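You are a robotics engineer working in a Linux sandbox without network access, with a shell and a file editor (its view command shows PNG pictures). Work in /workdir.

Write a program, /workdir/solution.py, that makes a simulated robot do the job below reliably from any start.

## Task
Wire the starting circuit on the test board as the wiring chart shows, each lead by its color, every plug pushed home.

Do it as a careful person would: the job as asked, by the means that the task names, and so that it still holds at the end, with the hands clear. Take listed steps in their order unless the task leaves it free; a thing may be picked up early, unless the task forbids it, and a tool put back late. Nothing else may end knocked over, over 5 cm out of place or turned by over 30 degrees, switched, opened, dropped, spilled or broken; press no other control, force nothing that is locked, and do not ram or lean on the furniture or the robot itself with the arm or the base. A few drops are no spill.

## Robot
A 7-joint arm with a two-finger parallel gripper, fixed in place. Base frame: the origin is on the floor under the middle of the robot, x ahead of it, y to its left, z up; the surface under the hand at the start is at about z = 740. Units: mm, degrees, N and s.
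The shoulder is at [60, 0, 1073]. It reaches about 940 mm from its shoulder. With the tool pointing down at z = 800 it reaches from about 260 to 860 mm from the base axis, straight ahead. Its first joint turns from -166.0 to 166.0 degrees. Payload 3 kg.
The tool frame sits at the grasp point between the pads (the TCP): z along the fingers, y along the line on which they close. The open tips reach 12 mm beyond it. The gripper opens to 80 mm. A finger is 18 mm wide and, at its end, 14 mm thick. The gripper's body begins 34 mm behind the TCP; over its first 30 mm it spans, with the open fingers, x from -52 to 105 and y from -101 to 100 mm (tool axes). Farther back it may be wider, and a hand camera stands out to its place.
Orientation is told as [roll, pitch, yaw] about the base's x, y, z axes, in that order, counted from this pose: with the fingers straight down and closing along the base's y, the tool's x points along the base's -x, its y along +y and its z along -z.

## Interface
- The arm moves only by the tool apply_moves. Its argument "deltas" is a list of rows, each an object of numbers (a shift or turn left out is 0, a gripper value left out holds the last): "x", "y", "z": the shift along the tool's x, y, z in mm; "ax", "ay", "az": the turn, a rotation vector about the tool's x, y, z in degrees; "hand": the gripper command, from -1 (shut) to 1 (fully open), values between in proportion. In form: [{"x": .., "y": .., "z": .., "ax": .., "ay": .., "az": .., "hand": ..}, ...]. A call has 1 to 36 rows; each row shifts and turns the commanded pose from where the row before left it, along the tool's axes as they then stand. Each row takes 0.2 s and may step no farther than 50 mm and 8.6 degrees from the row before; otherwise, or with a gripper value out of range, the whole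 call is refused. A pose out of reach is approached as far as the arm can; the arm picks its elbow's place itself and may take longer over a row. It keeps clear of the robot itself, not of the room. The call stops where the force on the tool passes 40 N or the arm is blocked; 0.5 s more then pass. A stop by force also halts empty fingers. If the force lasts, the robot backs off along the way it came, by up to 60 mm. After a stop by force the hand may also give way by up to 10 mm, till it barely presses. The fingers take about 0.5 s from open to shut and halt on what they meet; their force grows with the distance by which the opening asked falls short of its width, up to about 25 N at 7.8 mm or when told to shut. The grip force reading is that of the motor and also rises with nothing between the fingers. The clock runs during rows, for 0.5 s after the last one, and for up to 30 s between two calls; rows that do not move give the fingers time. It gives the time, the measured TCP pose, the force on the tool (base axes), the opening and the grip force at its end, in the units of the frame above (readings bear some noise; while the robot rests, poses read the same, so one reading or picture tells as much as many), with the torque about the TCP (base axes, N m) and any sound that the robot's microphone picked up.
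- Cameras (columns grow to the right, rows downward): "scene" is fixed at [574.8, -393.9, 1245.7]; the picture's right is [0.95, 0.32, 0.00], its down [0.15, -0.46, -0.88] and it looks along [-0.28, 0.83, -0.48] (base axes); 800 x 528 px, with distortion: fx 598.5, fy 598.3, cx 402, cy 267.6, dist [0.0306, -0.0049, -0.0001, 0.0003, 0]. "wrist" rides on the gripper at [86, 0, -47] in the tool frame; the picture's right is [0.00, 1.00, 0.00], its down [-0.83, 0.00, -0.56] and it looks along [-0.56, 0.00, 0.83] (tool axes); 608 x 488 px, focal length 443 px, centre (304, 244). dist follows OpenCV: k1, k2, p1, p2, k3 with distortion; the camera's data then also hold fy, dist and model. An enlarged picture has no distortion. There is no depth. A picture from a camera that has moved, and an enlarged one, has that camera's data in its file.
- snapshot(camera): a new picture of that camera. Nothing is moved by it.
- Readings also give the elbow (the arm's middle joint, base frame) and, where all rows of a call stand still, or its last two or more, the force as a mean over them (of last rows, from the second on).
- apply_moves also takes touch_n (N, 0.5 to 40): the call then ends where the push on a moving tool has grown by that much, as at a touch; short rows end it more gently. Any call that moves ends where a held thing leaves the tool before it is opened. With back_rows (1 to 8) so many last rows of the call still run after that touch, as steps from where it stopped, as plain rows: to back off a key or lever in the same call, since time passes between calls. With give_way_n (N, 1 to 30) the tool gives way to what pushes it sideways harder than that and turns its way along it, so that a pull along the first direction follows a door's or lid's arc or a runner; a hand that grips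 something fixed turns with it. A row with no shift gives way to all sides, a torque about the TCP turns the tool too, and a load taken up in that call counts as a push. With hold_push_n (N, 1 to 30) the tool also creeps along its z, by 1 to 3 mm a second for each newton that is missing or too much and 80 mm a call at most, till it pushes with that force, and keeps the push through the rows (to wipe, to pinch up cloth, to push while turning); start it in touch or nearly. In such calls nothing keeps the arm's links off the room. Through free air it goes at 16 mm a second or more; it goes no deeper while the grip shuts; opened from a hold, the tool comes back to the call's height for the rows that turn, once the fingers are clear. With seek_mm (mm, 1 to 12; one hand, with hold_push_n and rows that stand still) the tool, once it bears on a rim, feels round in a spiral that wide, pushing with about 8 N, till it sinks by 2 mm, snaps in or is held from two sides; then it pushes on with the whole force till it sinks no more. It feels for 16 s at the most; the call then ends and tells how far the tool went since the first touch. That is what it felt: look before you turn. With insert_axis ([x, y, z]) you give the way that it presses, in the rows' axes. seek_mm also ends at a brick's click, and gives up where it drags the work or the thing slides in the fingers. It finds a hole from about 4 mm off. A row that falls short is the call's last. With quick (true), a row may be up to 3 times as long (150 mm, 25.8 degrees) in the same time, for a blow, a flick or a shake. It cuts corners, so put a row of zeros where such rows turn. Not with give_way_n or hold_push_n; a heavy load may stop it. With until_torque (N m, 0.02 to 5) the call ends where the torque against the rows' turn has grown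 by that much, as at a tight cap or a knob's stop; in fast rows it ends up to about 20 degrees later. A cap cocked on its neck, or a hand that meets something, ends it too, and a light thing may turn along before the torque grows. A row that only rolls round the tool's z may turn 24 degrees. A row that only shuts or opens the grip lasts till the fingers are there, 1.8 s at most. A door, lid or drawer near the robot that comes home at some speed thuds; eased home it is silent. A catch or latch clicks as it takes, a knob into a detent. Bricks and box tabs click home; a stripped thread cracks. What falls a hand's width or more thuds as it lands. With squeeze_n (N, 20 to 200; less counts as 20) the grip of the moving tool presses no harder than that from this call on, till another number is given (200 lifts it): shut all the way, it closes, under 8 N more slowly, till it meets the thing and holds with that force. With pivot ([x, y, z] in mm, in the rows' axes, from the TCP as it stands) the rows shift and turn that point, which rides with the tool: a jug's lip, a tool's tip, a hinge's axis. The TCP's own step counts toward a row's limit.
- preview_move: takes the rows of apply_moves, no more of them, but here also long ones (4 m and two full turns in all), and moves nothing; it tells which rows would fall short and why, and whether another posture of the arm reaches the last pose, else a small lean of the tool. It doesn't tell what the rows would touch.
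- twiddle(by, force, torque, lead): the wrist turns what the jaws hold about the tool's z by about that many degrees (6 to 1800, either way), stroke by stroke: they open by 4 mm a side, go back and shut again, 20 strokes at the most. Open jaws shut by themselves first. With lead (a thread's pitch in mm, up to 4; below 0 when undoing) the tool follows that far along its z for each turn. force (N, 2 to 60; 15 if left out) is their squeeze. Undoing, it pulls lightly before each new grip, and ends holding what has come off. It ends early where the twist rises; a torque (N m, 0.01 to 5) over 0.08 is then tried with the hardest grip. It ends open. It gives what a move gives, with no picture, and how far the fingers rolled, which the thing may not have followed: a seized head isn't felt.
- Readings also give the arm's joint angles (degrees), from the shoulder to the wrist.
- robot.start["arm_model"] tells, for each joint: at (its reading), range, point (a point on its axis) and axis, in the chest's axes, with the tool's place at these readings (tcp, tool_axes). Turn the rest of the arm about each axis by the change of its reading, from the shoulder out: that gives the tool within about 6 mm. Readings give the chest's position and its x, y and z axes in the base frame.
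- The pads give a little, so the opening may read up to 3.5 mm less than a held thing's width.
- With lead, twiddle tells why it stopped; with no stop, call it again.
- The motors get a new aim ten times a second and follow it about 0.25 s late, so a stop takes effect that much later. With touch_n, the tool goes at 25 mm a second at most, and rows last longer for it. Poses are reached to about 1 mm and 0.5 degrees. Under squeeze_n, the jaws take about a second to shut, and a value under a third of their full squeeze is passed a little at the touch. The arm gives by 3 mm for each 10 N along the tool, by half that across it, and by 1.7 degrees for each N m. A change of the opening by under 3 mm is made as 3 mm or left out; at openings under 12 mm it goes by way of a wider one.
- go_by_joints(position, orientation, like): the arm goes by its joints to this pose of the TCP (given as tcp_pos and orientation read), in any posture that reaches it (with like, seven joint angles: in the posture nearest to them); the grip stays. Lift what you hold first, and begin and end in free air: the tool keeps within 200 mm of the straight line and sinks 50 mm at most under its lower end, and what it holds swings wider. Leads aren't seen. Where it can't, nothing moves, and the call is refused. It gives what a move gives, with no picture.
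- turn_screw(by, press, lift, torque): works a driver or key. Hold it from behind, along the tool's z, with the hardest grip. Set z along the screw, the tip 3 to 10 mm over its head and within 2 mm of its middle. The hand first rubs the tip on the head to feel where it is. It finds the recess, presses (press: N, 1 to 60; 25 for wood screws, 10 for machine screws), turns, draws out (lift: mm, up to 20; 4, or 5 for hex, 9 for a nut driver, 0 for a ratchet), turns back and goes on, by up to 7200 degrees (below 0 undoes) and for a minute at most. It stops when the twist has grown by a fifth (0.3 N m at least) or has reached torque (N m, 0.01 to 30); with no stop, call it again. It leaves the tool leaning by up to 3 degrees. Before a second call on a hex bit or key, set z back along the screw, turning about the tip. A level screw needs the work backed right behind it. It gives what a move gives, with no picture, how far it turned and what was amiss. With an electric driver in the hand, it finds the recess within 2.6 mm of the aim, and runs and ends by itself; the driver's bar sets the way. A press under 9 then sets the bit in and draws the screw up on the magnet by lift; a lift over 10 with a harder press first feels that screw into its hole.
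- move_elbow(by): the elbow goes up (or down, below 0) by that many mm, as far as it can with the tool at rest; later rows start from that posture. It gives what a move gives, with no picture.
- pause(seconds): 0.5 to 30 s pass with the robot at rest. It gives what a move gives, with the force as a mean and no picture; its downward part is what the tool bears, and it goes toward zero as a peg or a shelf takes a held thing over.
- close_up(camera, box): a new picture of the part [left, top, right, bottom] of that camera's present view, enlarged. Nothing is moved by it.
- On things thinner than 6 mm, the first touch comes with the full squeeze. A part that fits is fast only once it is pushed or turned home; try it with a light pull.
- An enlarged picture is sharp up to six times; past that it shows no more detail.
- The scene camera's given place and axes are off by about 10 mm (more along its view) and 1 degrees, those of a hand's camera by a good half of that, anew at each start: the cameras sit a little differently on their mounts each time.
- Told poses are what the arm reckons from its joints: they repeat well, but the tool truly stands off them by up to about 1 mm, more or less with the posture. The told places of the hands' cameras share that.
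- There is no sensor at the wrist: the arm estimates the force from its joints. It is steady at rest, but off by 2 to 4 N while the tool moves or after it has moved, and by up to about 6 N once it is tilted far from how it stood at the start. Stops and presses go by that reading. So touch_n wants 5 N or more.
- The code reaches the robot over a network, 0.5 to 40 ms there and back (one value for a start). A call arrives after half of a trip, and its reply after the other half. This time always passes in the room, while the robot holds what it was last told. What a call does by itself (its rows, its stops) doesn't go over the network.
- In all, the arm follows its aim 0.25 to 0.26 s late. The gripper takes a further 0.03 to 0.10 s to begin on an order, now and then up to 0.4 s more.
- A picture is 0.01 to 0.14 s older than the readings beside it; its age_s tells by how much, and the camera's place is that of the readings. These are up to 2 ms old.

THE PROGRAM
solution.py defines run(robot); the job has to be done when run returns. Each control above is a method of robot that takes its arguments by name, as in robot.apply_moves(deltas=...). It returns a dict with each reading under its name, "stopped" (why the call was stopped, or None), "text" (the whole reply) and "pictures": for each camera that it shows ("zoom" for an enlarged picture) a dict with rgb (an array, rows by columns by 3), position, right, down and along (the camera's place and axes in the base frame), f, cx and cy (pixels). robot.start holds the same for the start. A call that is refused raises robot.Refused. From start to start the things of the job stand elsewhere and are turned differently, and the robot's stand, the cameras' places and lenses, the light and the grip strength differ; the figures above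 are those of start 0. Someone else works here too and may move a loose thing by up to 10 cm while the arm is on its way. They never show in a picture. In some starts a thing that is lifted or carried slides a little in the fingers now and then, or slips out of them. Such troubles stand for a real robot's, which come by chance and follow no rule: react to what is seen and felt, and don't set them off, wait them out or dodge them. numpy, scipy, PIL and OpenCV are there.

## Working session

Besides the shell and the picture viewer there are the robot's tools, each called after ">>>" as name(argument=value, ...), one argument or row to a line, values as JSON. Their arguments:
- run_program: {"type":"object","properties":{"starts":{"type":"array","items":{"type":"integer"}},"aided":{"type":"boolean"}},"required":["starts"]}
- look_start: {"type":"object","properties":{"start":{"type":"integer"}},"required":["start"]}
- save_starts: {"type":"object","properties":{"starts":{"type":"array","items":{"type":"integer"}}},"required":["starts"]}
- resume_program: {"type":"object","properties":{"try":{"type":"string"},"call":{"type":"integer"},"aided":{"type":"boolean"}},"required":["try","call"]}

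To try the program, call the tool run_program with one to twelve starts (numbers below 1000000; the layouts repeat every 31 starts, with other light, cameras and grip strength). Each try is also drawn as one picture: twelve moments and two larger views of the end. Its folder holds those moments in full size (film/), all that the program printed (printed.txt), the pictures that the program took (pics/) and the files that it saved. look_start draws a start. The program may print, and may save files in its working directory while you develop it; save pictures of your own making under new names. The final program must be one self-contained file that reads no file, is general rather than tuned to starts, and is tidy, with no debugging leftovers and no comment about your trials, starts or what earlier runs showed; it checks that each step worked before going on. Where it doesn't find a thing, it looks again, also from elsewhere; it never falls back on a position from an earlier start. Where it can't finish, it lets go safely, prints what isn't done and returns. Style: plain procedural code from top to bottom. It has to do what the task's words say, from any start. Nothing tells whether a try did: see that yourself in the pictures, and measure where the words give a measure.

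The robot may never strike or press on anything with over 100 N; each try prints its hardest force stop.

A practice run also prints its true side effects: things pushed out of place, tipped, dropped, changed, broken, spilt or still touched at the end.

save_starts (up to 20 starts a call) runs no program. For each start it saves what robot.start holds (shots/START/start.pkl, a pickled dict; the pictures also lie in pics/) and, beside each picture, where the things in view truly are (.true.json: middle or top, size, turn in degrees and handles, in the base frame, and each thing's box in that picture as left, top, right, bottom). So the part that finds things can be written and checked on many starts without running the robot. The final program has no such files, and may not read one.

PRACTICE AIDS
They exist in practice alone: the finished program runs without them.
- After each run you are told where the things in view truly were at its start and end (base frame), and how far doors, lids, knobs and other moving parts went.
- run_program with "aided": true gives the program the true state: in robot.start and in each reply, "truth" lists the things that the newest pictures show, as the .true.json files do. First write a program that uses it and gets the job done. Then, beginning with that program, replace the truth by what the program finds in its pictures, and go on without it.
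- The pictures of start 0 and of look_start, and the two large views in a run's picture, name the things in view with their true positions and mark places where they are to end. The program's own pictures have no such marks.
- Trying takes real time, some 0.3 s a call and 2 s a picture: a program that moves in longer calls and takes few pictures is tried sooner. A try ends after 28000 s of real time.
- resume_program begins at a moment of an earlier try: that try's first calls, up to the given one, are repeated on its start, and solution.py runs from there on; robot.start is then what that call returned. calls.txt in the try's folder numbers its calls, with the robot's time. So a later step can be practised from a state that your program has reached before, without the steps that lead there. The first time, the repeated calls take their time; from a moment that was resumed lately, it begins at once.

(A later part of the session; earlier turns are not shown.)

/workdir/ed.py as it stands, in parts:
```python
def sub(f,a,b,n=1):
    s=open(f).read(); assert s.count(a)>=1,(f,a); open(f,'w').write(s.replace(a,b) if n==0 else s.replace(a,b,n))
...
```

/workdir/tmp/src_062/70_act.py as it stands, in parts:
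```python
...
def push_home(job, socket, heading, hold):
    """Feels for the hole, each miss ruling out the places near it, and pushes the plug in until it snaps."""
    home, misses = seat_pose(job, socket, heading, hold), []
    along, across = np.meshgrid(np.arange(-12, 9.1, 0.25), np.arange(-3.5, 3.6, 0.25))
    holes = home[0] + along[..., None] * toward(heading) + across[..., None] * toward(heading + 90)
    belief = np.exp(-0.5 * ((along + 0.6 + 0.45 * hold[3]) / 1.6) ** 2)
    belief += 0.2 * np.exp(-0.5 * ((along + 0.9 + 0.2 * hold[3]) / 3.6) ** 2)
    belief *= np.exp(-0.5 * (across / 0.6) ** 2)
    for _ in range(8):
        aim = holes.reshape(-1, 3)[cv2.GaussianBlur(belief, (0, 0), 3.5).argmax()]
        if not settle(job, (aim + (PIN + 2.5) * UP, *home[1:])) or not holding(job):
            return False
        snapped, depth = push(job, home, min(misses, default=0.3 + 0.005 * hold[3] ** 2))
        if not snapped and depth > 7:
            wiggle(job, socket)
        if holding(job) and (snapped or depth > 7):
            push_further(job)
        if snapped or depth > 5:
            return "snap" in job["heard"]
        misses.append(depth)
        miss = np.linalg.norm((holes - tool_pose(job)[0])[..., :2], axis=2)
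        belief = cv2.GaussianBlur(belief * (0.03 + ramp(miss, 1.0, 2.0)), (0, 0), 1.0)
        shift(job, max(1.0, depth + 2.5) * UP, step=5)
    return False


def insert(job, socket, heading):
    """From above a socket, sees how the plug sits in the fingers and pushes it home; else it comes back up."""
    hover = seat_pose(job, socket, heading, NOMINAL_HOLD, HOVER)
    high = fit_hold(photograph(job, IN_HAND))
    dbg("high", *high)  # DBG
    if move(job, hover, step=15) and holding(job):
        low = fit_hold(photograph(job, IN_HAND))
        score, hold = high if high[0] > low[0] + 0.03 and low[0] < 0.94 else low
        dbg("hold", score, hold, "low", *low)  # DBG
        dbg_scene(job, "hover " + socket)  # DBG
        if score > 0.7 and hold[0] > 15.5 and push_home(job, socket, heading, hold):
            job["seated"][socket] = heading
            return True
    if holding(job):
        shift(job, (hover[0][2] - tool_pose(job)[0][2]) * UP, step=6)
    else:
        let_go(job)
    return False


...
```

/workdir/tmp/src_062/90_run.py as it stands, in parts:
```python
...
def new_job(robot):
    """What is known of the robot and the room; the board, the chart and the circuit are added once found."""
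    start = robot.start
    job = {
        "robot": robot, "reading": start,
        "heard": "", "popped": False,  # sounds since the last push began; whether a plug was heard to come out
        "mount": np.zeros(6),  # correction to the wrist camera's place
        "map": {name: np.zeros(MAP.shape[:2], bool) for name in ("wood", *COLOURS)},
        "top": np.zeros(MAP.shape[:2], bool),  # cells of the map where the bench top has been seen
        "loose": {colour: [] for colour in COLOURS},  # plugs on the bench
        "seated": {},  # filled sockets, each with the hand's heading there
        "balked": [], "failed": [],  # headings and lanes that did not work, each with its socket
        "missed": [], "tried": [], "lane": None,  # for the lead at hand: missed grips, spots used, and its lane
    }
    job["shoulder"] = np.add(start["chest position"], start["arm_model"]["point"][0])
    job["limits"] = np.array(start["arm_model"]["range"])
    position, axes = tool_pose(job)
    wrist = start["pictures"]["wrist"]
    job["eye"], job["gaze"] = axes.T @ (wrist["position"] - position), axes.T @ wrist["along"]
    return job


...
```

```bash
cd /workdir && python - <<'EOF'
import sys; sys.path.insert(0,'.')
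from ed import sub
sub('src/70_act.py',"""    belief *= np.exp(-0.5 * (across / 0.6) ** 2)
    for _ in range(8):""","""    belief *= np.exp(-0.5 * (across / 0.6) ** 2) + 0.15 * np.exp(-0.5 * (across / 1.5) ** 2)
    for _ in range(10):""")
sub('src/70_act.py',"""        if score > 0.7 and hold[0] > 15.5 and push_home(job, socket, heading, hold):
            job["seated"][socket] = heading
            return True
""","""        if score > 0.7 and hold[0] > 15.5:
            # The fingers centre a plug, so the sideways offset that all holds share is the camera's.
            job["offsets"].append(hold[1])
            if push_home(job, socket, heading, hold - [0, np.median(job["offsets"]), 0, 0]):
                job["seated"][socket] = heading
                return True
""")
sub('src/90_run.py',"""        "mount": np.zeros(6),  # correction to the wrist camera's place
""","""        "mount": np.zeros(6),  # correction to the wrist camera's place
        "offsets": [],  # how far off the fingers' middle each held plug was seen
""")
EOF
python final.py; cat src/30_board.py src/50_plugs.py; cat src/*.py > solution.py
```

```text
unused top: []
undefined in move {'step', 'opening'}
1730 lines; 0 over 120

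# ---------------------------------------------------------------- finding the board

def box_points(box, inset, pitch):
    u, v = np.meshgrid(np.arange(box[0] + inset, box[1] - inset + 1, pitch),
                       np.arange(box[2] + inset, box[3] - inset + 1, pitch))
    return np.column_stack([u.ravel(), v.ravel(), np.full(u.size, box[4])]).astype(float)


def inside(box, points, margin=0.0):
    return ((points[..., 0] > box[0] - margin) & (points[..., 0] < box[1] + margin)
            & (points[..., 1] > box[2] - margin) & (points[..., 1] < box[3] + margin))


def search_board(view):
    """Best match of the board's pattern of dark blocks, pale plate and wood: (score, board)."""
    logs = cv2.GaussianBlur(log_colours(view), (0, 0), 1.0)
    warmth, light = logs[..., 0] - logs[..., 2], logs.mean(2)
    wooden = warmth > np.percentile(warmth, 55)
    grey = ramp(warmth - np.median(warmth[wooden]), -0.25, -0.45)
    light = light - np.median(light[wooden])
    plate = box_points(PLATE, 6, 8)
    for box in DARK_BLOCKS + GREY_BLOCKS + FITTINGS:
        plate = plate[~inside(box, plate, 10)]
    rim = box_points((-195, 195, -115, 115, 6), 0, 10)
    groups = [(box_points(box, 5, 6), grey * ramp(light, -0.1, -0.35), 0.12) for box in DARK_BLOCKS]
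    groups += [(box_points(box, 5, 6), grey * ramp(light, 0.45, 0.25), 0.08) for box in GREY_BLOCKS]
    groups += [(plate, grey * ramp(light, -0.05, 0.15), 0.26), (rim[~inside(PLATE, rim, 8)], 1 - grey, 0.22)]
    cell, reach = 5.0, 48
    grid = level_grid(BENCH_Z * UP, 1000, cell)
    maps = [sample(image.astype(np.float32), project(view, grid + points[0, 2] * UP)) for points, image, _ in groups]
    facing, distance = bearing(np.moveaxis(grid, 2, 0)) - 90, np.hypot(grid[..., 0], grid[..., 1])
    in_reach = (distance > 300) & (distance < 800) & (maps[0] + maps[-1] + maps[-2] > 0)
    best = (0.0, None)
    for yaw in range(-180, 180, 3):
        allowed = (np.abs(wrap(facing - yaw)) < 60) & in_reach
        if not allowed.any():
            continue
        total = 0.0
        for (points, _, weight), image in zip(groups, maps):
            kernel = np.zeros((2 * reach + 1, 2 * reach + 1), np.float32)
            cells = np.rint(points @ spin(yaw).T / cell).astype(int) + reach
            np.add.at(kernel, (cells[:, 1], cells[:, 0]), weight / len(points))
            total = total + cv2.filter2D(image, -1, kernel, borderType=cv2.BORDER_CONSTANT)
        top = np.unravel_index(np.argmax(total * allowed), total.shape)
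        if total[top] > best[0]:
            best = (float(total[top]), np.append(grid[top], yaw))
    return best


# ---------------------------------------------------------------- seeing the plugs

# The map of the bench is a grid in the board frame; the stations are the places that the camera looks at.
MAP_CELL = 3.0
MAP = level_grid(np.zeros(3), 720, MAP_CELL)[100:-100]
STATIONS = [(-330, -60, 0), (330, -60, 0), (0, -120, 0), (-330, 140, 0), (330, 140, 0), (0, 100, 0),
            (-540, -60, 0), (540, -60, 0)]


def colour_maps(view):
    """For each lead colour and for bare wood, how much each pixel looks like it."""
    logs = log_colours(view)
    tones = np.stack([logs.mean(2), logs[..., 0] - logs[..., 1], logs[..., 1] - logs[..., 2]], -1)
    warmth = tones[..., 1] + tones[..., 2]
    wood = np.median(tones[np.abs(warmth - np.percentile(warmth, 80)) < 0.12], axis=0)
    light, rg, gb = (tones - wood).transpose(2, 0, 1)
    maps = {"red": ramp(rg - gb, 0.25, 0.6), "green": ramp(-rg, 0.28, 0.5),
            "yellow": ramp(gb - rg + 0.4 * np.minimum(light, 0.1), 0.17, 0.42) * ramp(rg, -0.45, -0.25)}
    neutral = ramp(-gb - rg, 0.2, 0.42) * (1 - maps["green"]) * (1 - maps["red"])
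    thin = cv2.morphologyEx(logs.max(2), cv2.MORPH_BLACKHAT, np.ones((11, 11)))
    dark = ramp(thin, 0.6, 1.0) * ramp(light, -0.5, -0.8) * (1 - maps["green"]) * (1 - maps["red"])
    maps["black"] = np.maximum(neutral * ramp(light, 0.05, -0.15), dark)
    maps["white"] = neutral * ramp(light, 0.05, 0.25)
    maps["wood"] = 1 - np.maximum.reduce([neutral, dark, maps["red"], maps["green"], maps["yellow"]])
    return {name: image.astype(np.float32) for name, image in maps.items()}


def plug_pattern():
    """Points (along, across) on and round a plug's outline, and weights that add up to 1 on a plug."""
    along, across = (g.ravel() for g in np.meshgrid(np.arange(-30, 19.1, 1.5), np.arange(-10.5, 10.6, 1.5)))
    half = np.interp(along, [-23, -13.1, -13], [2.2, 4, 6])
    depth = np.minimum(half - np.abs(across), BODY / 2 - along)
    weights = np.clip(depth / 2.5, -1, 1) * (depth > -4.6) * ((along < BODY / 2) | (np.abs(across) > 2.5))
    weights = np.where(weights > 0, weights / weights[weights > 0].sum(), weights / -weights[weights < 0].sum())
    return along[weights != 0], across[weights != 0], weights[weights != 0]


PATTERN = plug_pattern()


def axis_of(plug):
    """A plug is (x, y, z, heading, slope): the middle of its body and the way its pin points."""
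    heading, slope = np.radians(plug[..., 3]), np.radians(plug[..., 4])
    return np.stack([np.cos(heading) * np.cos(slope), np.sin(heading) * np.cos(slope), np.sin(slope)], -1)


def plug_scores(view, image, plugs):
    """How well each of the plugs matches a colour map."""
    along, across, weights = PATTERN
    axes = axis_of(plugs)
    sides = np.cross(axes, plugs[:, :3] - view["eye"])
    sides /= np.linalg.norm(sides, axis=1, keepdims=True)
    points = plugs[:, None, :3] + along[:, None] * axes[:, None] + across[:, None] * sides[:, None]
    return sample(image, project(view, points)) @ weights


def bench_maps(job, view):
    """The colour maps, and under "open" the pixels hidden neither by the board, the chart nor the fingers."""
    shown = np.ones(view["rgb"].shape[:2], np.float32)
    corners = np.array([(x, y, z) for x in (-1, 1) for y in (-1, 1) for z in (-1, 1)])
    solids = [board_solid(job["board"], box) for box in [PLATE] + DARK_BLOCKS + GREY_BLOCKS + FITTINGS]
    clouds = [middle + (corners * (half + 1)) @ axes.T for middle, axes, half in solids + [chart_solid(job["chart"])]]
    position, axes = view["tool"]
    clouds += np.split(finger_points(view["opening"]) @ axes.T + position, 2)
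    for cloud in clouds:
        cloud = cloud[(cloud - view["eye"]) @ view["axes"][:, 2] > 20]
        if len(cloud) > 2:
            cv2.fillConvexPoly(shown, cv2.convexHull(np.rint(project(view, cloud)).astype(np.int32)), 0.0)
    return dict(colour_maps(view), open=shown)


def round_plug(plug, along, across):
    """Level grid of points at the plug's height, by their distances along and across it."""
    along, across = np.meshgrid(along, across)
    return plug[:3] + along[..., None] * toward(plug[3]) + across[..., None] * toward(plug[3] + 90)


def find_plugs(job, view, maps, colour, middle, half):
    """The plugs of a colour, two at most, that lie on the bench within half of middle."""
    grid = level_grid(np.append(middle[:2], job["board"][2] + 6), half, 1.5)
    pixels = project(view, grid)
    solid = cv2.GaussianBlur(sample(maps[colour], pixels), (0, 0), 2.6) * sample(maps["open"], pixels)
    solid *= cv2.blur(sample(maps["wood"], pixels), (25, 25)) > 0.2
    peaks = (solid > 0.62) & (solid == cv2.dilate(solid, np.ones((9, 9))))
    turns = np.array([[*(slide * toward(heading)), heading, 0]
                      for heading in range(0, 360, 12) for slide in (-6, -3, 0, 3, 6)])
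    matches, kept = [], []
    for point in grid[peaks][np.argsort(-solid[peaks])[:60]]:
        starts = np.append(point, [0, 0]) + turns
        score, plug = climb_best(lambda plugs: plug_scores(view, maps[colour], plugs), starts, 1, [1.5, 1.5, 0, 5, 0])
        beside_pin = project(view, round_plug(plug, np.arange(17, 27), [-3.5, 3.5]))
        matches.append((score - 0.6 * sample(maps[colour], beside_pin).mean(), plug))
    for score, plug in sorted(matches, key=lambda match: -match[0]):
        body, flanks = (project(view, round_plug(plug, np.arange(-20, 21, 2), across)) for across in ([0], [-12, 12]))
        if (score > 0.7 and sample(maps["open"], body).mean() > 0.75 and sample(maps["wood"], flanks).mean() > 0.3
                and all(np.linalg.norm(plug[:3] - other[:3]) > 11 for other in kept)):
            kept.append(plug)
            dbg("   plug", colour, score, to_board(job["board"], plug[:3]), wrap(plug[3] - job["board"][3]))  # DBG
    return kept[:2]


def in_the_way(view, maps, colour, plug):
    """The area of cables across the plug and where the finger tips go down beside it; those near by count a little."""
    pixels = project(view, round_plug(plug, np.arange(-22, 30), np.arange(-27, 28)))
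    along, across = np.meshgrid(np.arange(-22, 30), np.abs(np.arange(-27, 28)))
    others = [maps[name] for name in COLOURS if name != colour and {name, colour} != {"black", "white"}]
    own, others = (sample(image * maps["open"], pixels) > 0.6 for image in (maps[colour], np.maximum.reduce(others)))
    cables = own & (across > 10) | others & (across > 6)
    crossing = others & (across < 4) & (np.abs(along) < BODY / 2)
    return (cables & (along > -13) & (along < 7)).sum() + crossing.sum() + 0.04 * cables.sum()


def map_bench(job, view, maps):
    """Enters what a view shows into the map of the bench and into the lists of loose plugs."""
    pixels = project(view, from_board(job["board"], MAP))
    shown = sample(maps["open"], pixels) > 0.99
    for name in job["map"]:
        job["map"][name] = np.where(shown, sample(maps[name], pixels) > 0.5, job["map"][name])
    job["top"] |= job["map"]["wood"]
    middle = view["eye"] + view["axes"][:, 2] * (job["board"][2] - view["eye"][2]) / view["axes"][2, 2]
    found = {colour: find_plugs(job, view, maps, colour, middle, 360) for colour in COLOURS}
    for colour, plugs in found.items():
        unseen = [old for old in job["loose"][colour] if all(np.linalg.norm(old[:3] - new[:3]) > 11 for new in plugs)
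                  and sample(maps["open"], project(view, round_plug(old, [-25, 0, 25], [-12, 12]))).min() < 0.5]
        job["loose"][colour] = (plugs + unseen)[:2]
    return found


def survey(job, colour, count):
    """Looks over the bench until it has seen count plugs of the colour; gives each with what is in its way."""
    hint = np.mean([plug[:3] for plug in job["loose"][colour]] or [job["board"][:3]], axis=0)
    stations = from_board(job["board"], STATIONS)
    seen = []
    for index in np.argsort(np.linalg.norm(stations - hint, axis=1) + 300 * (np.arange(len(stations)) >= 2)):
        view = look_down(job, stations[index], 450)
        if view is None:
            continue
        maps = bench_maps(job, view)
        seen += [(plug, in_the_way(view, maps, colour, plug)) for plug in map_bench(job, view, maps)[colour]
                 if all(np.linalg.norm(plug[:3] - other[:3]) > 11 for other, _ in seen)]
        if len(seen) >= count:
            break
    return seen


def plug_outline():
    """Rows (along, across, outward along, outward across, on the body's side, on its end) round a plug."""
    rows = [(t, 2, 0, 1, 0, 0) for t in np.arange(16, 25, 0.7)]
    rows += [(BODY / 2 + PIN - 2 + 2 * np.cos(a), 2 * np.sin(a), np.cos(a), np.sin(a), 0, 0) for a in (0.2, 0.6, 1.0)]
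    rows += [(t, np.interp(t, [-23, -13], [2.75, 4.25]), 0, 1, 0, 0) for t in np.arange(-22.4, -15, 0.6)]
    rows += [(t, 0, 0, 1, 1, 0) for t in np.arange(-9, 10, 1.5)]
    rows += [(BODY / 2, y, 1, 0, 0, 1) for y in (2.8, 3.3, 3.8, 4.3)]
    return np.vstack([rows, np.array(rows) * [1, -1, 1, -1, -1, 1]]).T


def fit_plug(views, plug):
    """A plug's pose, with its height and slope, from its outline in two close views: (score, plug)."""
    along, across, out_along, out_across, on_side, on_end = plug_outline()
    images = [cv2.GaussianBlur(-np.diff(log_colours(view), axis=2), (0, 0), 0.7) for view in views]

    def scores(plugs):
        axes, total = axis_of(plugs), 0.0
        for view, image in zip(views, images):
            rays = plugs[:, :3] - view["eye"]
            sides = np.cross(axes, rays)
            slant = np.abs((axes * rays).sum(1)) / np.linalg.norm(sides, axis=1)
            sides /= np.linalg.norm(sides, axis=1, keepdims=True)
            half = 1.5 + 4.5 * (np.abs(sides[:, 2]) + np.sqrt(1 - sides[:, 2] ** 2))
            points = (plugs[:, None, :3] + (along + 4.5 * np.outer(slant, on_end))[..., None] * axes[:, None]
                      + (across + np.outer(half, on_side))[..., None] * sides[:, None])
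            normals = out_along[:, None] * axes[:, None] + out_across[:, None] * sides[:, None]
            step = edge_steps(view, image, points, normals, 0.6)
            steps = np.where(along > 14, np.maximum(step @ [0.3, 1.0], 0), np.linalg.norm(step, axis=2))
            total = total + np.sqrt(steps).mean(1)
        return total / len(views)

    sight = (views[-1]["eye"] - plug[:3]) / (views[-1]["eye"][2] - plug[2])
    starts = np.array([[*(plug[:3] + lift * sight + slide * toward(plug[3])), plug[3] + turn, slope]
                       for lift in range(-2, 15, 2) for slide in (-2, -1, 0, 1, 2)
                       for turn in (-2, 0, 2) for slope in range(-30, 21, 5)])
    return climb_best(scores, starts, 3, [0.4, 0.4, 1, 1, 2.5])


def fit_cable(job, views, colour, stretch):
    """A level stretch of cable, given like a plug, from two close views: (score, stretch)."""
    images = [cv2.GaussianBlur(bench_maps(job, view)[colour], (0, 0), 1.5) for view in views]

    def scores(stretches):
        axes = axis_of(stretches)[:, None]
        line = stretches[:, None, :3] + np.arange(-12, 13, 2.0)[:, None] * axes
        return np.min([sum(weight * sample(image, project(view, line + across * np.cross(axes, UP))).mean(1)
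                           for across, weight in ((-1, 0.5), (1, 0.5), (-5, -0.5), (5, -0.5)))
                       for view, image in zip(views, images)], axis=0)

    starts = np.array([[*(stretch[:3] + across * toward(stretch[3] + 90) + lift * UP), stretch[3] + turn, 0]
                       for across in range(-12, 13) for lift in range(-4, 21, 3) for turn in range(-24, 25, 6)])
    return climb_best(scores, starts, 1, [0.5, 0.5, 1.5, 3, 0])
```

>>> run_program(
  starts=[88,93,94,95,96,97,98,99,100,101,102,103],
)

```text
start 88: the program ran to its end; ended at 1143 s after 745 calls; force stops 0; side effects: none; picture: runs/063_start88/film.png
truly, at the start (base frame, mm): red jumper lead middle [166.0, 466.0, 743.0]; red bullet plug middle [70.0, 382.0, 746.0], turned -39.0 degrees; red bullet plug middle [105.0, 355.0, 746.0], turned -39.0 degrees; white jumper lead middle [563.0, 84.0, 743.0]; white bullet plug middle [475.0, -9.0, 746.0], turned -33.0 degrees; white bullet plug middle [512.0, -33.0, 746.0], turned -34.0 degrees; yellow jumper lead middle [227.0, 419.0, 748.0]; yellow bullet plug middle [156.0, 314.0, 746.0], turned -21.0 degrees; yellow bullet plug middle [197.0, 299.0, 746.0], turned -21.0 degrees; green jumper lead middle [26.0, 654.0, 743.0]; green bullet plug middle [-12.0, 532.0, 746.0], turned -7.0 degrees; green bullet plug middle [32.0, 527.0, 746.0], turned -7.0 degrees; black jumper lead middle [578.0, 149.0, 744.0]; black bullet plug middle [459.0, 102.0, 746.0], turned -59.0 degrees; black bullet plug middle [482.0, 65.0, 746.0], turned -59.0 degrees; wiring chart middle [625.0, 432.0, 873.0], turned -52.0 degrees
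truly, at the end (base frame, mm): red jumper lead middle [334.0, 332.0, 841.0]; red bullet plug middle [354.0, 433.0, 813.0], turned -20.0 degrees; red bullet plug middle [278.0, 381.0, 791.0], turned 155.0 degrees; white jumper lead middle [350.0, 275.0, 819.0]; white bullet plug middle [308.0, 351.0, 791.0], turned 0.0 degrees; white bullet plug middle [436.0, 223.0, 791.0], turned -25.0 degrees; yellow jumper lead middle [370.0, 292.0, 830.0]; yellow bullet plug middle [466.0, 193.0, 791.0], turned 21.0 degrees; yellow bullet plug middle [357.0, 302.0, 791.0], turned 130.0 degrees; green jumper lead middle [421.0, 268.0, 817.0]; green bullet plug middle [387.0, 272.0, 791.0], turned -36.0 degrees; green bullet plug middle [474.0, 313.0, 797.0], turned 77.0 degrees; black jumper lead middle [398.0, 316.0, 850.0]; black bullet plug middle [384.0, 403.0, 813.0], turned -5.0 degrees; black bullet plug middle [504.0, 283.0, 797.0], turned 70.0 degrees; wiring chart middle [625.0, 432.0, 873.0], turned -52.0 degrees
All five leads are wired and every plug is home.

start 93: the program ran to its end; ended at 968 s after 635 calls; force stops 0; side effects: none; picture: runs/063_start93/film.png
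truly, at the start (base frame, mm): red jumper lead middle [216.0, 677.0, 743.0]; red bullet plug middle [90.0, 661.0, 746.0], turned -73.0 degrees; red bullet plug middle [103.0, 619.0, 746.0], turned -73.0 degrees; white jumper lead middle [599.0, 184.0, 743.0]; white bullet plug middle [499.0, 105.0, 746.0], turned -42.0 degrees; white bullet plug middle [532.0, 76.0, 746.0], turned -42.0 degrees; yellow jumper lead middle [178.0, 534.0, 743.0]; yellow bullet plug middle [61.0, 489.0, 746.0], turned -63.0 degrees; yellow bullet plug middle [81.0, 450.0, 746.0], turned -63.0 degrees; green jumper lead middle [90.0, 575.0, 743.0]; green bullet plug middle [-38.0, 577.0, 746.0], turned -81.0 degrees; green bullet plug middle [-31.0, 534.0, 746.0], turned -81.0 degrees; black jumper lead middle [534.0, 309.0, 743.0]; black bullet plug middle [447.0, 214.0, 746.0], turned -28.0 degrees; black bullet plug middle [486.0, 193.0, 746.0], turned -28.0 degrees; wiring chart middle [547.0, 558.0, 873.0], turned -43.0 degrees
truly, at the end (base frame, mm): red jumper lead middle [248.0, 408.0, 879.0]; red bullet plug middle [283.0, 504.0, 813.0], turned -69.0 degrees; red bullet plug middle [207.0, 452.0, 791.0], turned 155.0 degrees; white jumper lead middle [260.0, 324.0, 819.0]; white bullet plug middle [366.0, 293.0, 791.0], turned -20.0 degrees; white bullet plug middle [237.0, 422.0, 791.0], turned 180.0 degrees; yellow jumper lead middle [308.0, 344.0, 824.0]; yellow bullet plug middle [395.0, 264.0, 791.0], turned -14.0 degrees; yellow bullet plug middle [286.0, 373.0, 791.0], turned -140.0 degrees; green jumper lead middle [350.0, 294.0, 819.0]; green bullet plug middle [403.0, 383.0, 797.0], turned 15.0 degrees; green bullet plug middle [316.0, 343.0, 791.0], turned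 145.0 degrees; black jumper lead middle [330.0, 381.0, 835.0]; black bullet plug middle [313.0, 474.0, 813.0], turned 21.0 degrees; black bullet plug middle [433.0, 354.0, 797.0], turned 110.0 degrees; wiring chart middle [547.0, 558.0, 873.0], turned -43.0 degrees
All five leads are wired and every plug is home.

start 94: the program ran to its end; ended at 1172 s after 798 calls; force stops 0; side effects: none; picture: runs/063_start94/film.png
truly, at the start (base frame, mm): red jumper lead middle [425.0, -129.0, 743.0]; red bullet plug middle [351.0, -25.0, 746.0], turned -135.0 degrees; red bullet plug middle [320.0, -56.0, 746.0], turned -135.0 degrees; white jumper lead middle [159.0, -682.0, 743.0]; white bullet plug middle [110.0, -564.0, 746.0], turned -147.0 degrees; white bullet plug middle [73.0, -588.0, 746.0], turned -147.0 degrees; yellow jumper lead middle [389.0, -221.0, 787.0]; yellow bullet plug middle [332.0, -123.0, 746.0], turned -139.0 degrees; yellow bullet plug middle [299.0, -152.0, 746.0], turned -139.0 degrees; green jumper lead middle [789.0, -41.0, 743.0]; green bullet plug middle [667.0, -4.0, 746.0], turned -97.0 degrees; green bullet plug middle [662.0, -48.0, 746.0], turned -97.0 degrees; black jumper lead middle [82.0, -471.0, 743.0]; black bullet plug middle [68.0, -344.0, 746.0], turned -164.0 degrees; black bullet plug middle [26.0, -357.0, 746.0], turned -164.0 degrees; wiring chart middle [516.0, -563.0, 873.0], turned -151.0 degrees
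truly, at the end (base frame, mm): red jumper lead middle [334.0, -256.0, 869.0]; red bullet plug middle [433.0, -283.0, 813.0], turned -134.0 degrees; red bullet plug middle [381.0, -207.0, 791.0], turned 65.0 degrees; white jumper lead middle [309.0, -323.0, 809.0]; white bullet plug middle [351.0, -237.0, 791.0], turned -109.0 degrees; white bullet plug middle [223.0, -366.0, 791.0], turned 164.0 degrees; yellow jumper lead middle [305.0, -310.0, 825.0]; yellow bullet plug middle [193.0, -395.0, 791.0], turned 165.0 degrees; yellow bullet plug middle [302.0, -286.0, 790.0], turned -50.0 degrees; green jumper lead middle [301.0, -296.0, 804.0]; green bullet plug middle [272.0, -316.0, 791.0], turned -35.0 degrees; green bullet plug middle [313.0, -403.0, 797.0], turned 50.0 degrees; black jumper lead middle [298.0, -335.0, 853.0]; black bullet plug middle [403.0, -313.0, 813.0], turned -30.0 degrees; black bullet plug middle [283.0, -433.0, 797.0], turned 60.0 degrees; wiring chart middle [516.0, -563.0, 873.0], turned -151.0 degrees
All five leads are wired and every plug is home.

start 95: the program ran to its end; ended at 896 s after 611 calls; force stops 0; side effects: none; picture: runs/063_start95/film.png
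truly, at the start (base frame, mm): red jumper lead middle [197.0, 455.0, 751.0]; red bullet plug middle [84.0, 403.0, 746.0], turned -57.0 degrees; red bullet plug middle [108.0, 366.0, 746.0], turned -57.0 degrees; white jumper lead middle [644.0, 136.0, 743.0]; white bullet plug middle [545.0, 55.0, 746.0], turned -41.0 degrees; white bullet plug middle [579.0, 26.0, 746.0], turned -41.0 degrees; yellow jumper lead middle [230.0, 599.0, 743.0]; yellow bullet plug middle [151.0, 498.0, 746.0], turned -28.0 degrees; yellow bullet plug middle [190.0, 477.0, 746.0], turned -28.0 degrees; green jumper lead middle [61.0, 634.0, 743.0]; green bullet plug middle [-31.0, 545.0, 746.0], turned -36.0 degrees; green bullet plug middle [4.0, 519.0, 746.0], turned -36.0 degrees; black jumper lead middle [653.0, 272.0, 743.0]; black bullet plug middle [553.0, 193.0, 746.0], turned -42.0 degrees; black bullet plug middle [586.0, 163.0, 746.0], turned -42.0 degrees; wiring chart middle [552.0, 548.0, 873.0], turned -53.0 degrees
truly, at the end (base frame, mm): red jumper lead middle [278.0, 370.0, 841.0]; red bullet plug middle [243.0, 416.0, 791.0], turned 155.0 degrees; red bullet plug middle [318.0, 468.0, 813.0], turned -140.0 degrees; white jumper lead middle [313.0, 318.0, 814.0]; white bullet plug middle [401.0, 258.0, 791.0], turned -25.0 degrees; white bullet plug middle [272.0, 387.0, 791.0], turned -89.0 degrees; yellow jumper lead middle [329.0, 249.0, 819.0]; yellow bullet plug middle [431.0, 228.0, 791.0], turned 96.0 degrees; yellow bullet plug middle [322.0, 337.0, 791.0], turned -139.0 degrees; green jumper lead middle [386.0, 265.0, 814.0]; green bullet plug middle [438.0, 348.0, 797.0], turned -10.0 degrees; green bullet plug middle [351.0, 308.0, 791.0], turned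 145.0 degrees; black jumper lead middle [371.0, 342.0, 847.0]; black bullet plug middle [348.0, 439.0, 813.0], turned 60.0 degrees; black bullet plug middle [468.0, 318.0, 797.0], turned 81.0 degrees; wiring chart middle [552.0, 548.0, 873.0], turned -53.0 degrees
All five leads are wired and every plug is home.

start 96: the program ran to its end; ended at 1071 s after 717 calls; force stops 0; side effects: none; picture: runs/063_start96/film.png
truly, at the start (base frame, mm): red jumper lead middle [127.0, 642.0, 743.0]; red bullet plug middle [22.0, 569.0, 746.0], turned -45.0 degrees; red bullet plug middle [53.0, 538.0, 746.0], turned -45.0 degrees; white jumper lead middle [549.0, 168.0, 743.0]; white bullet plug middle [430.0, 121.0, 746.0], turned -59.0 degrees; white bullet plug middle [453.0, 84.0, 746.0], turned -59.0 degrees; yellow jumper lead middle [231.0, 586.0, 743.0]; yellow bullet plug middle [113.0, 537.0, 746.0], turned -58.0 degrees; yellow bullet plug middle [136.0, 500.0, 746.0], turned -58.0 degrees; green jumper lead middle [201.0, 737.0, 743.0]; green bullet plug middle [79.0, 709.0, 746.0], turned -73.0 degrees; green bullet plug middle [92.0, 667.0, 746.0], turned -73.0 degrees; black jumper lead middle [443.0, 225.0, 743.0]; black bullet plug middle [340.0, 215.0, 746.0], turned -10.0 degrees; black bullet plug middle [384.0, 207.0, 746.0], turned -10.0 degrees
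truly, at the end (base frame, mm): red jumper lead middle [276.0, 448.0, 889.0]; red bullet plug middle [318.0, 539.0, 813.0], turned -75.0 degrees; red bullet plug middle [243.0, 487.0, 791.0], turned 155.0 degrees; white jumper lead middle [311.0, 366.0, 800.0]; white bullet plug middle [401.0, 329.0, 791.0], turned -25.0 degrees; white bullet plug middle [272.0, 457.0, 791.0], turned -90.0 degrees; yellow jumper lead middle [326.0, 318.0, 812.0]; yellow bullet plug middle [431.0, 299.0, 791.0], turned 75.0 degrees; yellow bullet plug middle [322.0, 408.0, 791.0], turned -140.0 degrees; green jumper lead middle [328.0, 421.0, 821.0]; green bullet plug middle [438.0, 419.0, 797.0], turned 148.0 degrees; green bullet plug middle [351.0, 378.0, 791.0], turned -35.0 degrees; black jumper lead middle [377.0, 421.0, 832.0]; black bullet plug middle [468.0, 389.0, 797.0], turned 105.0 degrees; black bullet plug middle [348.0, 509.0, 813.0], turned -74.0 degrees; wiring chart middle [497.0, 669.0, 873.0], turned -46.0 degrees
All five leads are wired and every plug is home.

start 97: the program ran to its end; ended at 979 s after 655 calls; force stops 0; side effects: none; picture: runs/063_start97/film.png
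truly, at the start (base frame, mm): red jumper lead middle [271.0, 618.0, 743.0]; red bullet plug middle [204.0, 509.0, 746.0], turned -21.0 degrees; red bullet plug middle [246.0, 494.0, 746.0], turned -24.0 degrees; white jumper lead middle [802.0, 85.0, 743.0]; white bullet plug middle [682.0, 41.0, 746.0], turned -60.0 degrees; white bullet plug middle [705.0, 3.0, 746.0], turned -60.0 degrees; yellow jumper lead middle [243.0, 491.0, 743.0]; yellow bullet plug middle [170.0, 387.0, 746.0], turned -25.0 degrees; yellow bullet plug middle [210.0, 368.0, 746.0], turned -25.0 degrees; green jumper lead middle [90.0, 573.0, 743.0]; green bullet plug middle [17.0, 469.0, 746.0], turned -25.0 degrees; green bullet plug middle [57.0, 450.0, 746.0], turned -25.0 degrees; black jumper lead middle [715.0, 205.0, 743.0]; black bullet plug middle [600.0, 150.0, 746.0], turned -54.0 degrees; black bullet plug middle [626.0, 114.0, 746.0], turned -54.0 degrees
truly, at the end (base frame, mm): red jumper lead middle [355.0, 300.0, 839.0]; red bullet plug middle [313.0, 346.0, 791.0], turned 154.0 degrees; red bullet plug middle [389.0, 397.0, 813.0], turned -135.0 degrees; white jumper lead middle [450.0, 288.0, 819.0]; white bullet plug middle [343.0, 316.0, 791.0], turned 0.0 degrees; white bullet plug middle [472.0, 187.0, 791.0], turned -25.0 degrees; yellow jumper lead middle [406.0, 185.0, 798.0]; yellow bullet plug middle [501.0, 158.0, 791.0], turned -25.0 degrees; yellow bullet plug middle [392.0, 267.0, 791.0], turned -140.0 degrees; green jumper lead middle [444.0, 217.0, 804.0]; green bullet plug middle [422.0, 237.0, 791.0], turned -35.0 degrees; green bullet plug middle [509.0, 277.0, 797.0], turned 105.0 degrees; black jumper lead middle [440.0, 264.0, 852.0]; black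 bullet plug middle [419.0, 368.0, 813.0], turned 60.0 degrees; black bullet plug middle [539.0, 248.0, 797.0], turned 145.0 degrees; wiring chart middle [620.0, 525.0, 873.0], turned -54.0 degrees
All five leads are wired and every plug is home.

start 98: the program ran to its end; ended at 1016 s after 692 calls; force stops 0; side effects: none; picture: runs/063_start98/film.png
truly, at the start (base frame, mm): red jumper lead middle [382.0, -164.0, 760.0]; red bullet plug middle [352.0, -43.0, 746.0], turned -153.0 degrees; red bullet plug middle [312.0, -63.0, 746.0], turned -153.0 degrees; white jumper lead middle [43.0, -593.0, 743.0]; white bullet plug middle [-10.0, -477.0, 746.0], turned -145.0 degrees; white bullet plug middle [-46.0, -502.0, 746.0], turned -145.0 degrees; yellow jumper lead middle [490.0, -199.0, 743.0]; yellow bullet plug middle [459.0, -78.0, 746.0], turned -160.0 degrees; yellow bullet plug middle [417.0, -93.0, 746.0], turned -160.0 degrees; green jumper lead middle [630.0, -176.0, 743.0]; green bullet plug middle [616.0, -49.0, 746.0], turned -164.0 degrees; green bullet plug middle [574.0, -61.0, 746.0], turned -164.0 degrees; black jumper lead middle [162.0, -473.0, 743.0]; black bullet plug middle [99.0, -362.0, 746.0], turned -140.0 degrees; black bullet plug middle [65.0, -390.0, 746.0], turned -140.0 degrees
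truly, at the end (base frame, mm): red jumper lead middle [355.0, -222.0, 897.0]; red bullet plug middle [433.0, -283.0, 813.0], turned -51.0 degrees; red bullet plug middle [381.0, -207.0, 791.0], turned 65.0 degrees; white jumper lead middle [286.0, -284.0, 810.0]; white bullet plug middle [223.0, -366.0, 791.0], turned -114.0 degrees; white bullet plug middle [351.0, -237.0, 791.0], turned -180.0 degrees; yellow jumper lead middle [220.0, -297.0, 798.0]; yellow bullet plug middle [193.0, -395.0, 791.0], turned -104.0 degrees; yellow bullet plug middle [302.0, -287.0, 791.0], turned 130.0 degrees; green jumper lead middle [231.0, -349.0, 812.0]; green bullet plug middle [272.0, -316.0, 791.0], turned -35.0 degrees; green bullet plug middle [312.0, -403.0, 797.0], turned 70.0 degrees; black jumper lead middle [305.0, -334.0, 848.0]; black bullet plug middle [403.0, -313.0, 813.0], turned -30.0 degrees; black bullet plug middle [283.0, -433.0, 797.0], turned 10.0 degrees; wiring chart middle [558.0, -492.0, 873.0], turned -144.0 degrees
All five leads are wired and every plug is home.

start 99: the program ran to its end; ended at 1053 s after 725 calls; force stops 0; side effects: none; picture: runs/063_start99/film.png
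truly, at the start (base frame, mm): red jumper lead middle [461.0, 319.0, 749.0]; red bullet plug middle [362.0, 390.0, 746.0], turned -118.0 degrees; red bullet plug middle [342.0, 351.0, 746.0], turned -118.0 degrees; white jumper lead middle [473.0, -397.0, 743.0]; white bullet plug middle [371.0, -319.0, 746.0], turned -117.0 degrees; white bullet plug middle [351.0, -358.0, 746.0], turned -117.0 degrees; yellow jumper lead middle [537.0, 317.0, 743.0]; yellow bullet plug middle [409.0, 313.0, 746.0], turned -78.0 degrees; yellow bullet plug middle [418.0, 270.0, 746.0], turned -78.0 degrees; green jumper lead middle [549.0, 414.0, 743.0]; green bullet plug middle [421.0, 404.0, 746.0], turned -76.0 degrees; green bullet plug middle [432.0, 362.0, 746.0], turned -76.0 degrees; black jumper lead middle [403.0, -170.0, 743.0]; black bullet plug middle [303.0, -88.0, 746.0], turned -111.0 degrees; black bullet plug middle [287.0, -129.0, 746.0], turned -111.0 degrees; wiring chart middle [730.0, 68.0, 873.0], turned -92.0 degrees
truly, at the end (base frame, mm): red jumper lead middle [410.0, 114.0, 823.0]; red bullet plug middle [506.0, 156.0, 813.0], turned -15.0 degrees; red bullet plug middle [416.0, 173.0, 791.0], turned -70.0 degrees; white jumper lead middle [383.0, 43.0, 801.0]; white bullet plug middle [416.0, -51.0, 791.0], turned 35.0 degrees; white bullet plug middle [416.0, 131.0, 791.0], turned -44.0 degrees; yellow jumper lead middle [374.0, -4.0, 808.0]; yellow bullet plug middle [416.0, -93.0, 791.0], turned 50.0 degrees; yellow bullet plug middle [416.0, 61.0, 791.0], turned -95.0 degrees; green jumper lead middle [404.0, -15.0, 811.0]; green bullet plug middle [506.0, -14.0, 797.0], turned 120.0 degrees; green bullet plug middle [416.0, 19.0, 791.0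], turned -169.0 degrees; black jumper lead middle [454.0, 31.0, 851.0]; black bullet plug middle [506.0, 114.0, 813.0], turned 16.0 degrees; black bullet plug middle [506.0, -56.0, 797.0], turned 55.0 degrees; wiring chart middle [730.0, 68.0, 873.0], turned -92.0 degrees
All five leads are wired and every plug is home.

start 100: the program ran to its end; ended at 1081 s after 722 calls; force stops 0; side effects: none; picture: runs/063_start100/film.png
truly, at the start (base frame, mm): red jumper lead middle [396.0, 105.0, 743.0]; red bullet plug middle [279.0, 155.0, 746.0], turned -103.0 degrees; red bullet plug middle [269.0, 112.0, 746.0], turned -103.0 degrees; white jumper lead middle [551.0, -440.0, 743.0]; white bullet plug middle [424.0, -437.0, 746.0], turned -82.0 degrees; white bullet plug middle [430.0, -480.0, 746.0], turned -78.0 degrees; yellow jumper lead middle [551.0, 87.0, 743.0]; yellow bullet plug middle [440.0, 147.0, 746.0], turned -113.0 degrees; yellow bullet plug middle [423.0, 106.0, 746.0], turned -113.0 degrees; green jumper lead middle [463.0, 298.0, 743.0]; green bullet plug middle [341.0, 334.0, 746.0], turned -96.0 degrees; green bullet plug middle [336.0, 290.0, 746.0], turned -96.0 degrees; black jumper lead middle [585.0, -374.0, 743.0]; black bullet plug middle [457.0, -346.0, 746.0], turned -96.0 degrees; black bullet plug middle [464.0, -378.0, 746.0], turned -101.0 degrees; wiring chart middle [723.0, -77.0, 873.0], turned -101.0 degrees
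truly, at the end (base frame, mm): red jumper lead middle [417.0, -19.0, 889.0]; red bullet plug middle [416.0, 23.0, 791.0], turned -70.0 degrees; red bullet plug middle [506.0, 6.0, 813.0], turned 175.0 degrees; white jumper lead middle [382.0, -108.0, 810.0]; white bullet plug middle [416.0, -201.0, 791.0], turned 35.0 degrees; white bullet plug middle [416.0, -19.0, 791.0], turned -44.0 degrees; yellow jumper lead middle [370.0, -153.0, 816.0]; yellow bullet plug middle [416.0, -243.0, 790.0], turned 50.0 degrees; yellow bullet plug middle [416.0, -89.0, 791.0], turned -95.0 degrees; green jumper lead middle [411.0, -186.0, 814.0]; green bullet plug middle [506.0, -164.0, 797.0], turned -58.0 degrees; green bullet plug middle [416.0, -131.0, 791.0], turned 100.0 degrees; black jumper lead middle [470.0, -98.0, 813.0]; black bullet plug middle [506.0, -36.0, 813.0], turned -75.0 degrees; black bullet plug middle [506.0, -206.0, 797.0], turned -97.0 degrees; wiring chart middle [723.0, -77.0, 873.0], turned -101.0 degrees
All five leads are wired and every plug is home.

start 101: the program ran to its end; ended at 1103 s after 773 calls; force stops 0; side effects: none; picture: runs/063_start101/film.png
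truly, at the start (base frame, mm): red jumper lead middle [234.0, 595.0, 743.0]; red bullet plug middle [107.0, 582.0, 746.0], turned -77.0 degrees; red bullet plug middle [120.0, 541.0, 746.0], turned -73.0 degrees; white jumper lead middle [705.0, 225.0, 743.0]; white bullet plug middle [594.0, 162.0, 746.0], turned -51.0 degrees; white bullet plug middle [621.0, 128.0, 746.0], turned -51.0 degrees; yellow jumper lead middle [225.0, 523.0, 744.0]; yellow bullet plug middle [145.0, 422.0, 746.0], turned -29.0 degrees; yellow bullet plug middle [185.0, 403.0, 746.0], turned -30.0 degrees; green jumper lead middle [110.0, 576.0, 743.0]; green bullet plug middle [-17.0, 573.0, 746.0], turned -79.0 degrees; green bullet plug middle [-9.0, 530.0, 746.0], turned -79.0 degrees; black jumper lead middle [507.0, 195.0, 743.0]; black bullet plug middle [381.0, 174.0, 746.0], turned -71.0 degrees; black bullet plug middle [396.0, 133.0, 746.0], turned -71.0 degrees
truly, at the end (base frame, mm): red jumper lead middle [274.0, 444.0, 828.0]; red bullet plug middle [278.0, 452.0, 791.0], turned -117.0 degrees; red bullet plug middle [353.0, 503.0, 813.0], turned -60.0 degrees; white jumper lead middle [351.0, 336.0, 798.0]; white bullet plug middle [436.0, 293.0, 791.0], turned -25.0 degrees; white bullet plug middle [308.0, 422.0, 791.0], turned -90.0 degrees; yellow jumper lead middle [391.0, 330.0, 832.0]; yellow bullet plug middle [466.0, 264.0, 791.0], turned 36.0 degrees; yellow bullet plug middle [357.0, 373.0, 791.0], turned -49.0 degrees; green jumper lead middle [399.0, 326.0, 803.0]; green bullet plug middle [387.0, 343.0, 791.0], turned -35.0 degrees; green bullet plug middle [474.0, 383.0, 797.0], turned 124.0 degrees; black jumper lead middle [403.0, 372.0, 857.0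]; black bullet plug middle [383.0, 474.0, 812.0], turned 60.0 degrees; black bullet plug middle [504.0, 354.0, 797.0], turned 125.0 degrees; wiring chart middle [579.0, 649.0, 873.0], turned -28.0 degrees
All five leads are wired and every plug is home.

start 102: the program ran to its end; ended at 1155 s after 812 calls; force stops 1, the hardest at 40 N; side effects: none; picture: runs/063_start102/film.png
truly, at the start (base frame, mm): red jumper lead middle [592.0, 256.0, 744.0]; red bullet plug middle [471.0, 277.0, 746.0], turned -90.0 degrees; red bullet plug middle [461.0, 234.0, 746.0], turned -86.0 degrees; white jumper lead middle [662.0, -354.0, 743.0]; white bullet plug middle [539.0, -390.0, 746.0], turned -64.0 degrees; white bullet plug middle [559.0, -429.0, 746.0], turned -64.0 degrees; yellow jumper lead middle [581.0, 133.0, 743.0]; yellow bullet plug middle [472.0, 173.0, 746.0], turned -120.0 degrees; yellow bullet plug middle [450.0, 135.0, 746.0], turned -120.0 degrees; green jumper lead middle [692.0, 288.0, 743.0]; green bullet plug middle [585.0, 370.0, 746.0], turned -120.0 degrees; green bullet plug middle [589.0, 338.0, 746.0], turned -134.0 degrees; black jumper lead middle [728.0, -267.0, 743.0]; black bullet plug middle [603.0, -293.0, 746.0], turned -68.0 degrees; black bullet plug middle [619.0, -334.0, 746.0], turned -68.0 degrees
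truly, at the end (base frame, mm): red jumper lead middle [622.0, -1.0, 814.0]; red bullet plug middle [656.0, 56.0, 813.0], turned -70.0 degrees; red bullet plug middle [566.0, 73.0, 791.0], turned 110.0 degrees; white jumper lead middle [625.0, -63.0, 828.0]; white bullet plug middle [566.0, 31.0, 791.0], turned -132.0 degrees; white bullet plug middle [566.0, -151.0, 791.0], turned -68.0 degrees; yellow jumper lead middle [589.0, -74.0, 807.0]; yellow bullet plug middle [566.0, -193.0, 791.0], turned 50.0 degrees; yellow bullet plug middle [566.0, -39.0, 791.0], turned -95.0 degrees; green jumper lead middle [563.0, -100.0, 800.0]; green bullet plug middle [566.0, -80.0, 791.0], turned -69.0 degrees; green bullet plug middle [656.0, -114.0, 797.0], turned 60.0 degrees; black jumper lead middle [607.0, -61.0, 829.0]; black bullet plug middle [656.0, 14.0, 813.0], turned -29.0 degrees; black bullet plug middle [656.0, -156.0, 797.0], turned 70.0 degrees; wiring chart middle [909.0, -166.0, 873.0], turned -75.0 degrees
All five leads are wired and every plug is home.

start 103: the program ran to its end; ended at 1139 s after 750 calls; force stops 0; side effects: none; picture: runs/063_start103/film.png
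truly, at the start (base frame, mm): red jumper lead middle [158.0, 714.0, 743.0]; red bullet plug middle [53.0, 642.0, 746.0], turned -46.0 degrees; red bullet plug middle [83.0, 610.0, 746.0], turned -46.0 degrees; white jumper lead middle [576.0, 251.0, 743.0]; white bullet plug middle [477.0, 170.0, 746.0], turned -41.0 degrees; white bullet plug middle [510.0, 141.0, 746.0], turned -41.0 degrees; yellow jumper lead middle [110.0, 591.0, 743.0]; yellow bullet plug middle [1.0, 524.0, 746.0], turned -48.0 degrees; yellow bullet plug middle [30.0, 491.0, 746.0], turned -48.0 degrees; green jumper lead middle [7.0, 655.0, 743.0]; green bullet plug middle [-112.0, 626.0, 746.0], turned -77.0 degrees; green bullet plug middle [-102.0, 583.0, 746.0], turned -77.0 degrees; black jumper lead middle [427.0, 226.0, 743.0]; black bullet plug middle [300.0, 230.0, 746.0], turned -86.0 degrees; black bullet plug middle [306.0, 188.0, 746.0], turned -82.0 degrees; wiring chart middle [501.0, 571.0, 873.0], turned -47.0 degrees
truly, at the end (base frame, mm): red jumper lead middle [204.0, 449.0, 891.0]; red bullet plug middle [248.0, 539.0, 813.0], turned -83.0 degrees; red bullet plug middle [172.0, 487.0, 791.0], turned 155.0 degrees; white jumper lead middle [237.0, 366.0, 801.0]; white bullet plug middle [330.0, 329.0, 791.0], turned 179.0 degrees; white bullet plug middle [202.0, 457.0, 791.0], turned -91.0 degrees; yellow jumper lead middle [303.0, 379.0, 818.0]; yellow bullet plug middle [360.0, 299.0, 791.0], turned -19.0 degrees; yellow bullet plug middle [251.0, 408.0, 791.0], turned -50.0 degrees; green jumper lead middle [267.0, 375.0, 816.0]; green bullet plug middle [281.0, 378.0, 791.0], turned -125.0 degrees; green bullet plug middle [368.0, 419.0, 797.0], turned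 87.0 degrees; black jumper lead middle [289.0, 436.0, 828.0]; black bullet plug middle [277.0, 509.0, 813.0], turned 1.0 degrees; black bullet plug middle [398.0, 389.0, 797.0], turned 85.0 degrees; wiring chart middle [501.0, 571.0, 873.0], turned -47.0 degrees
All five leads are wired and every plug is home.
```

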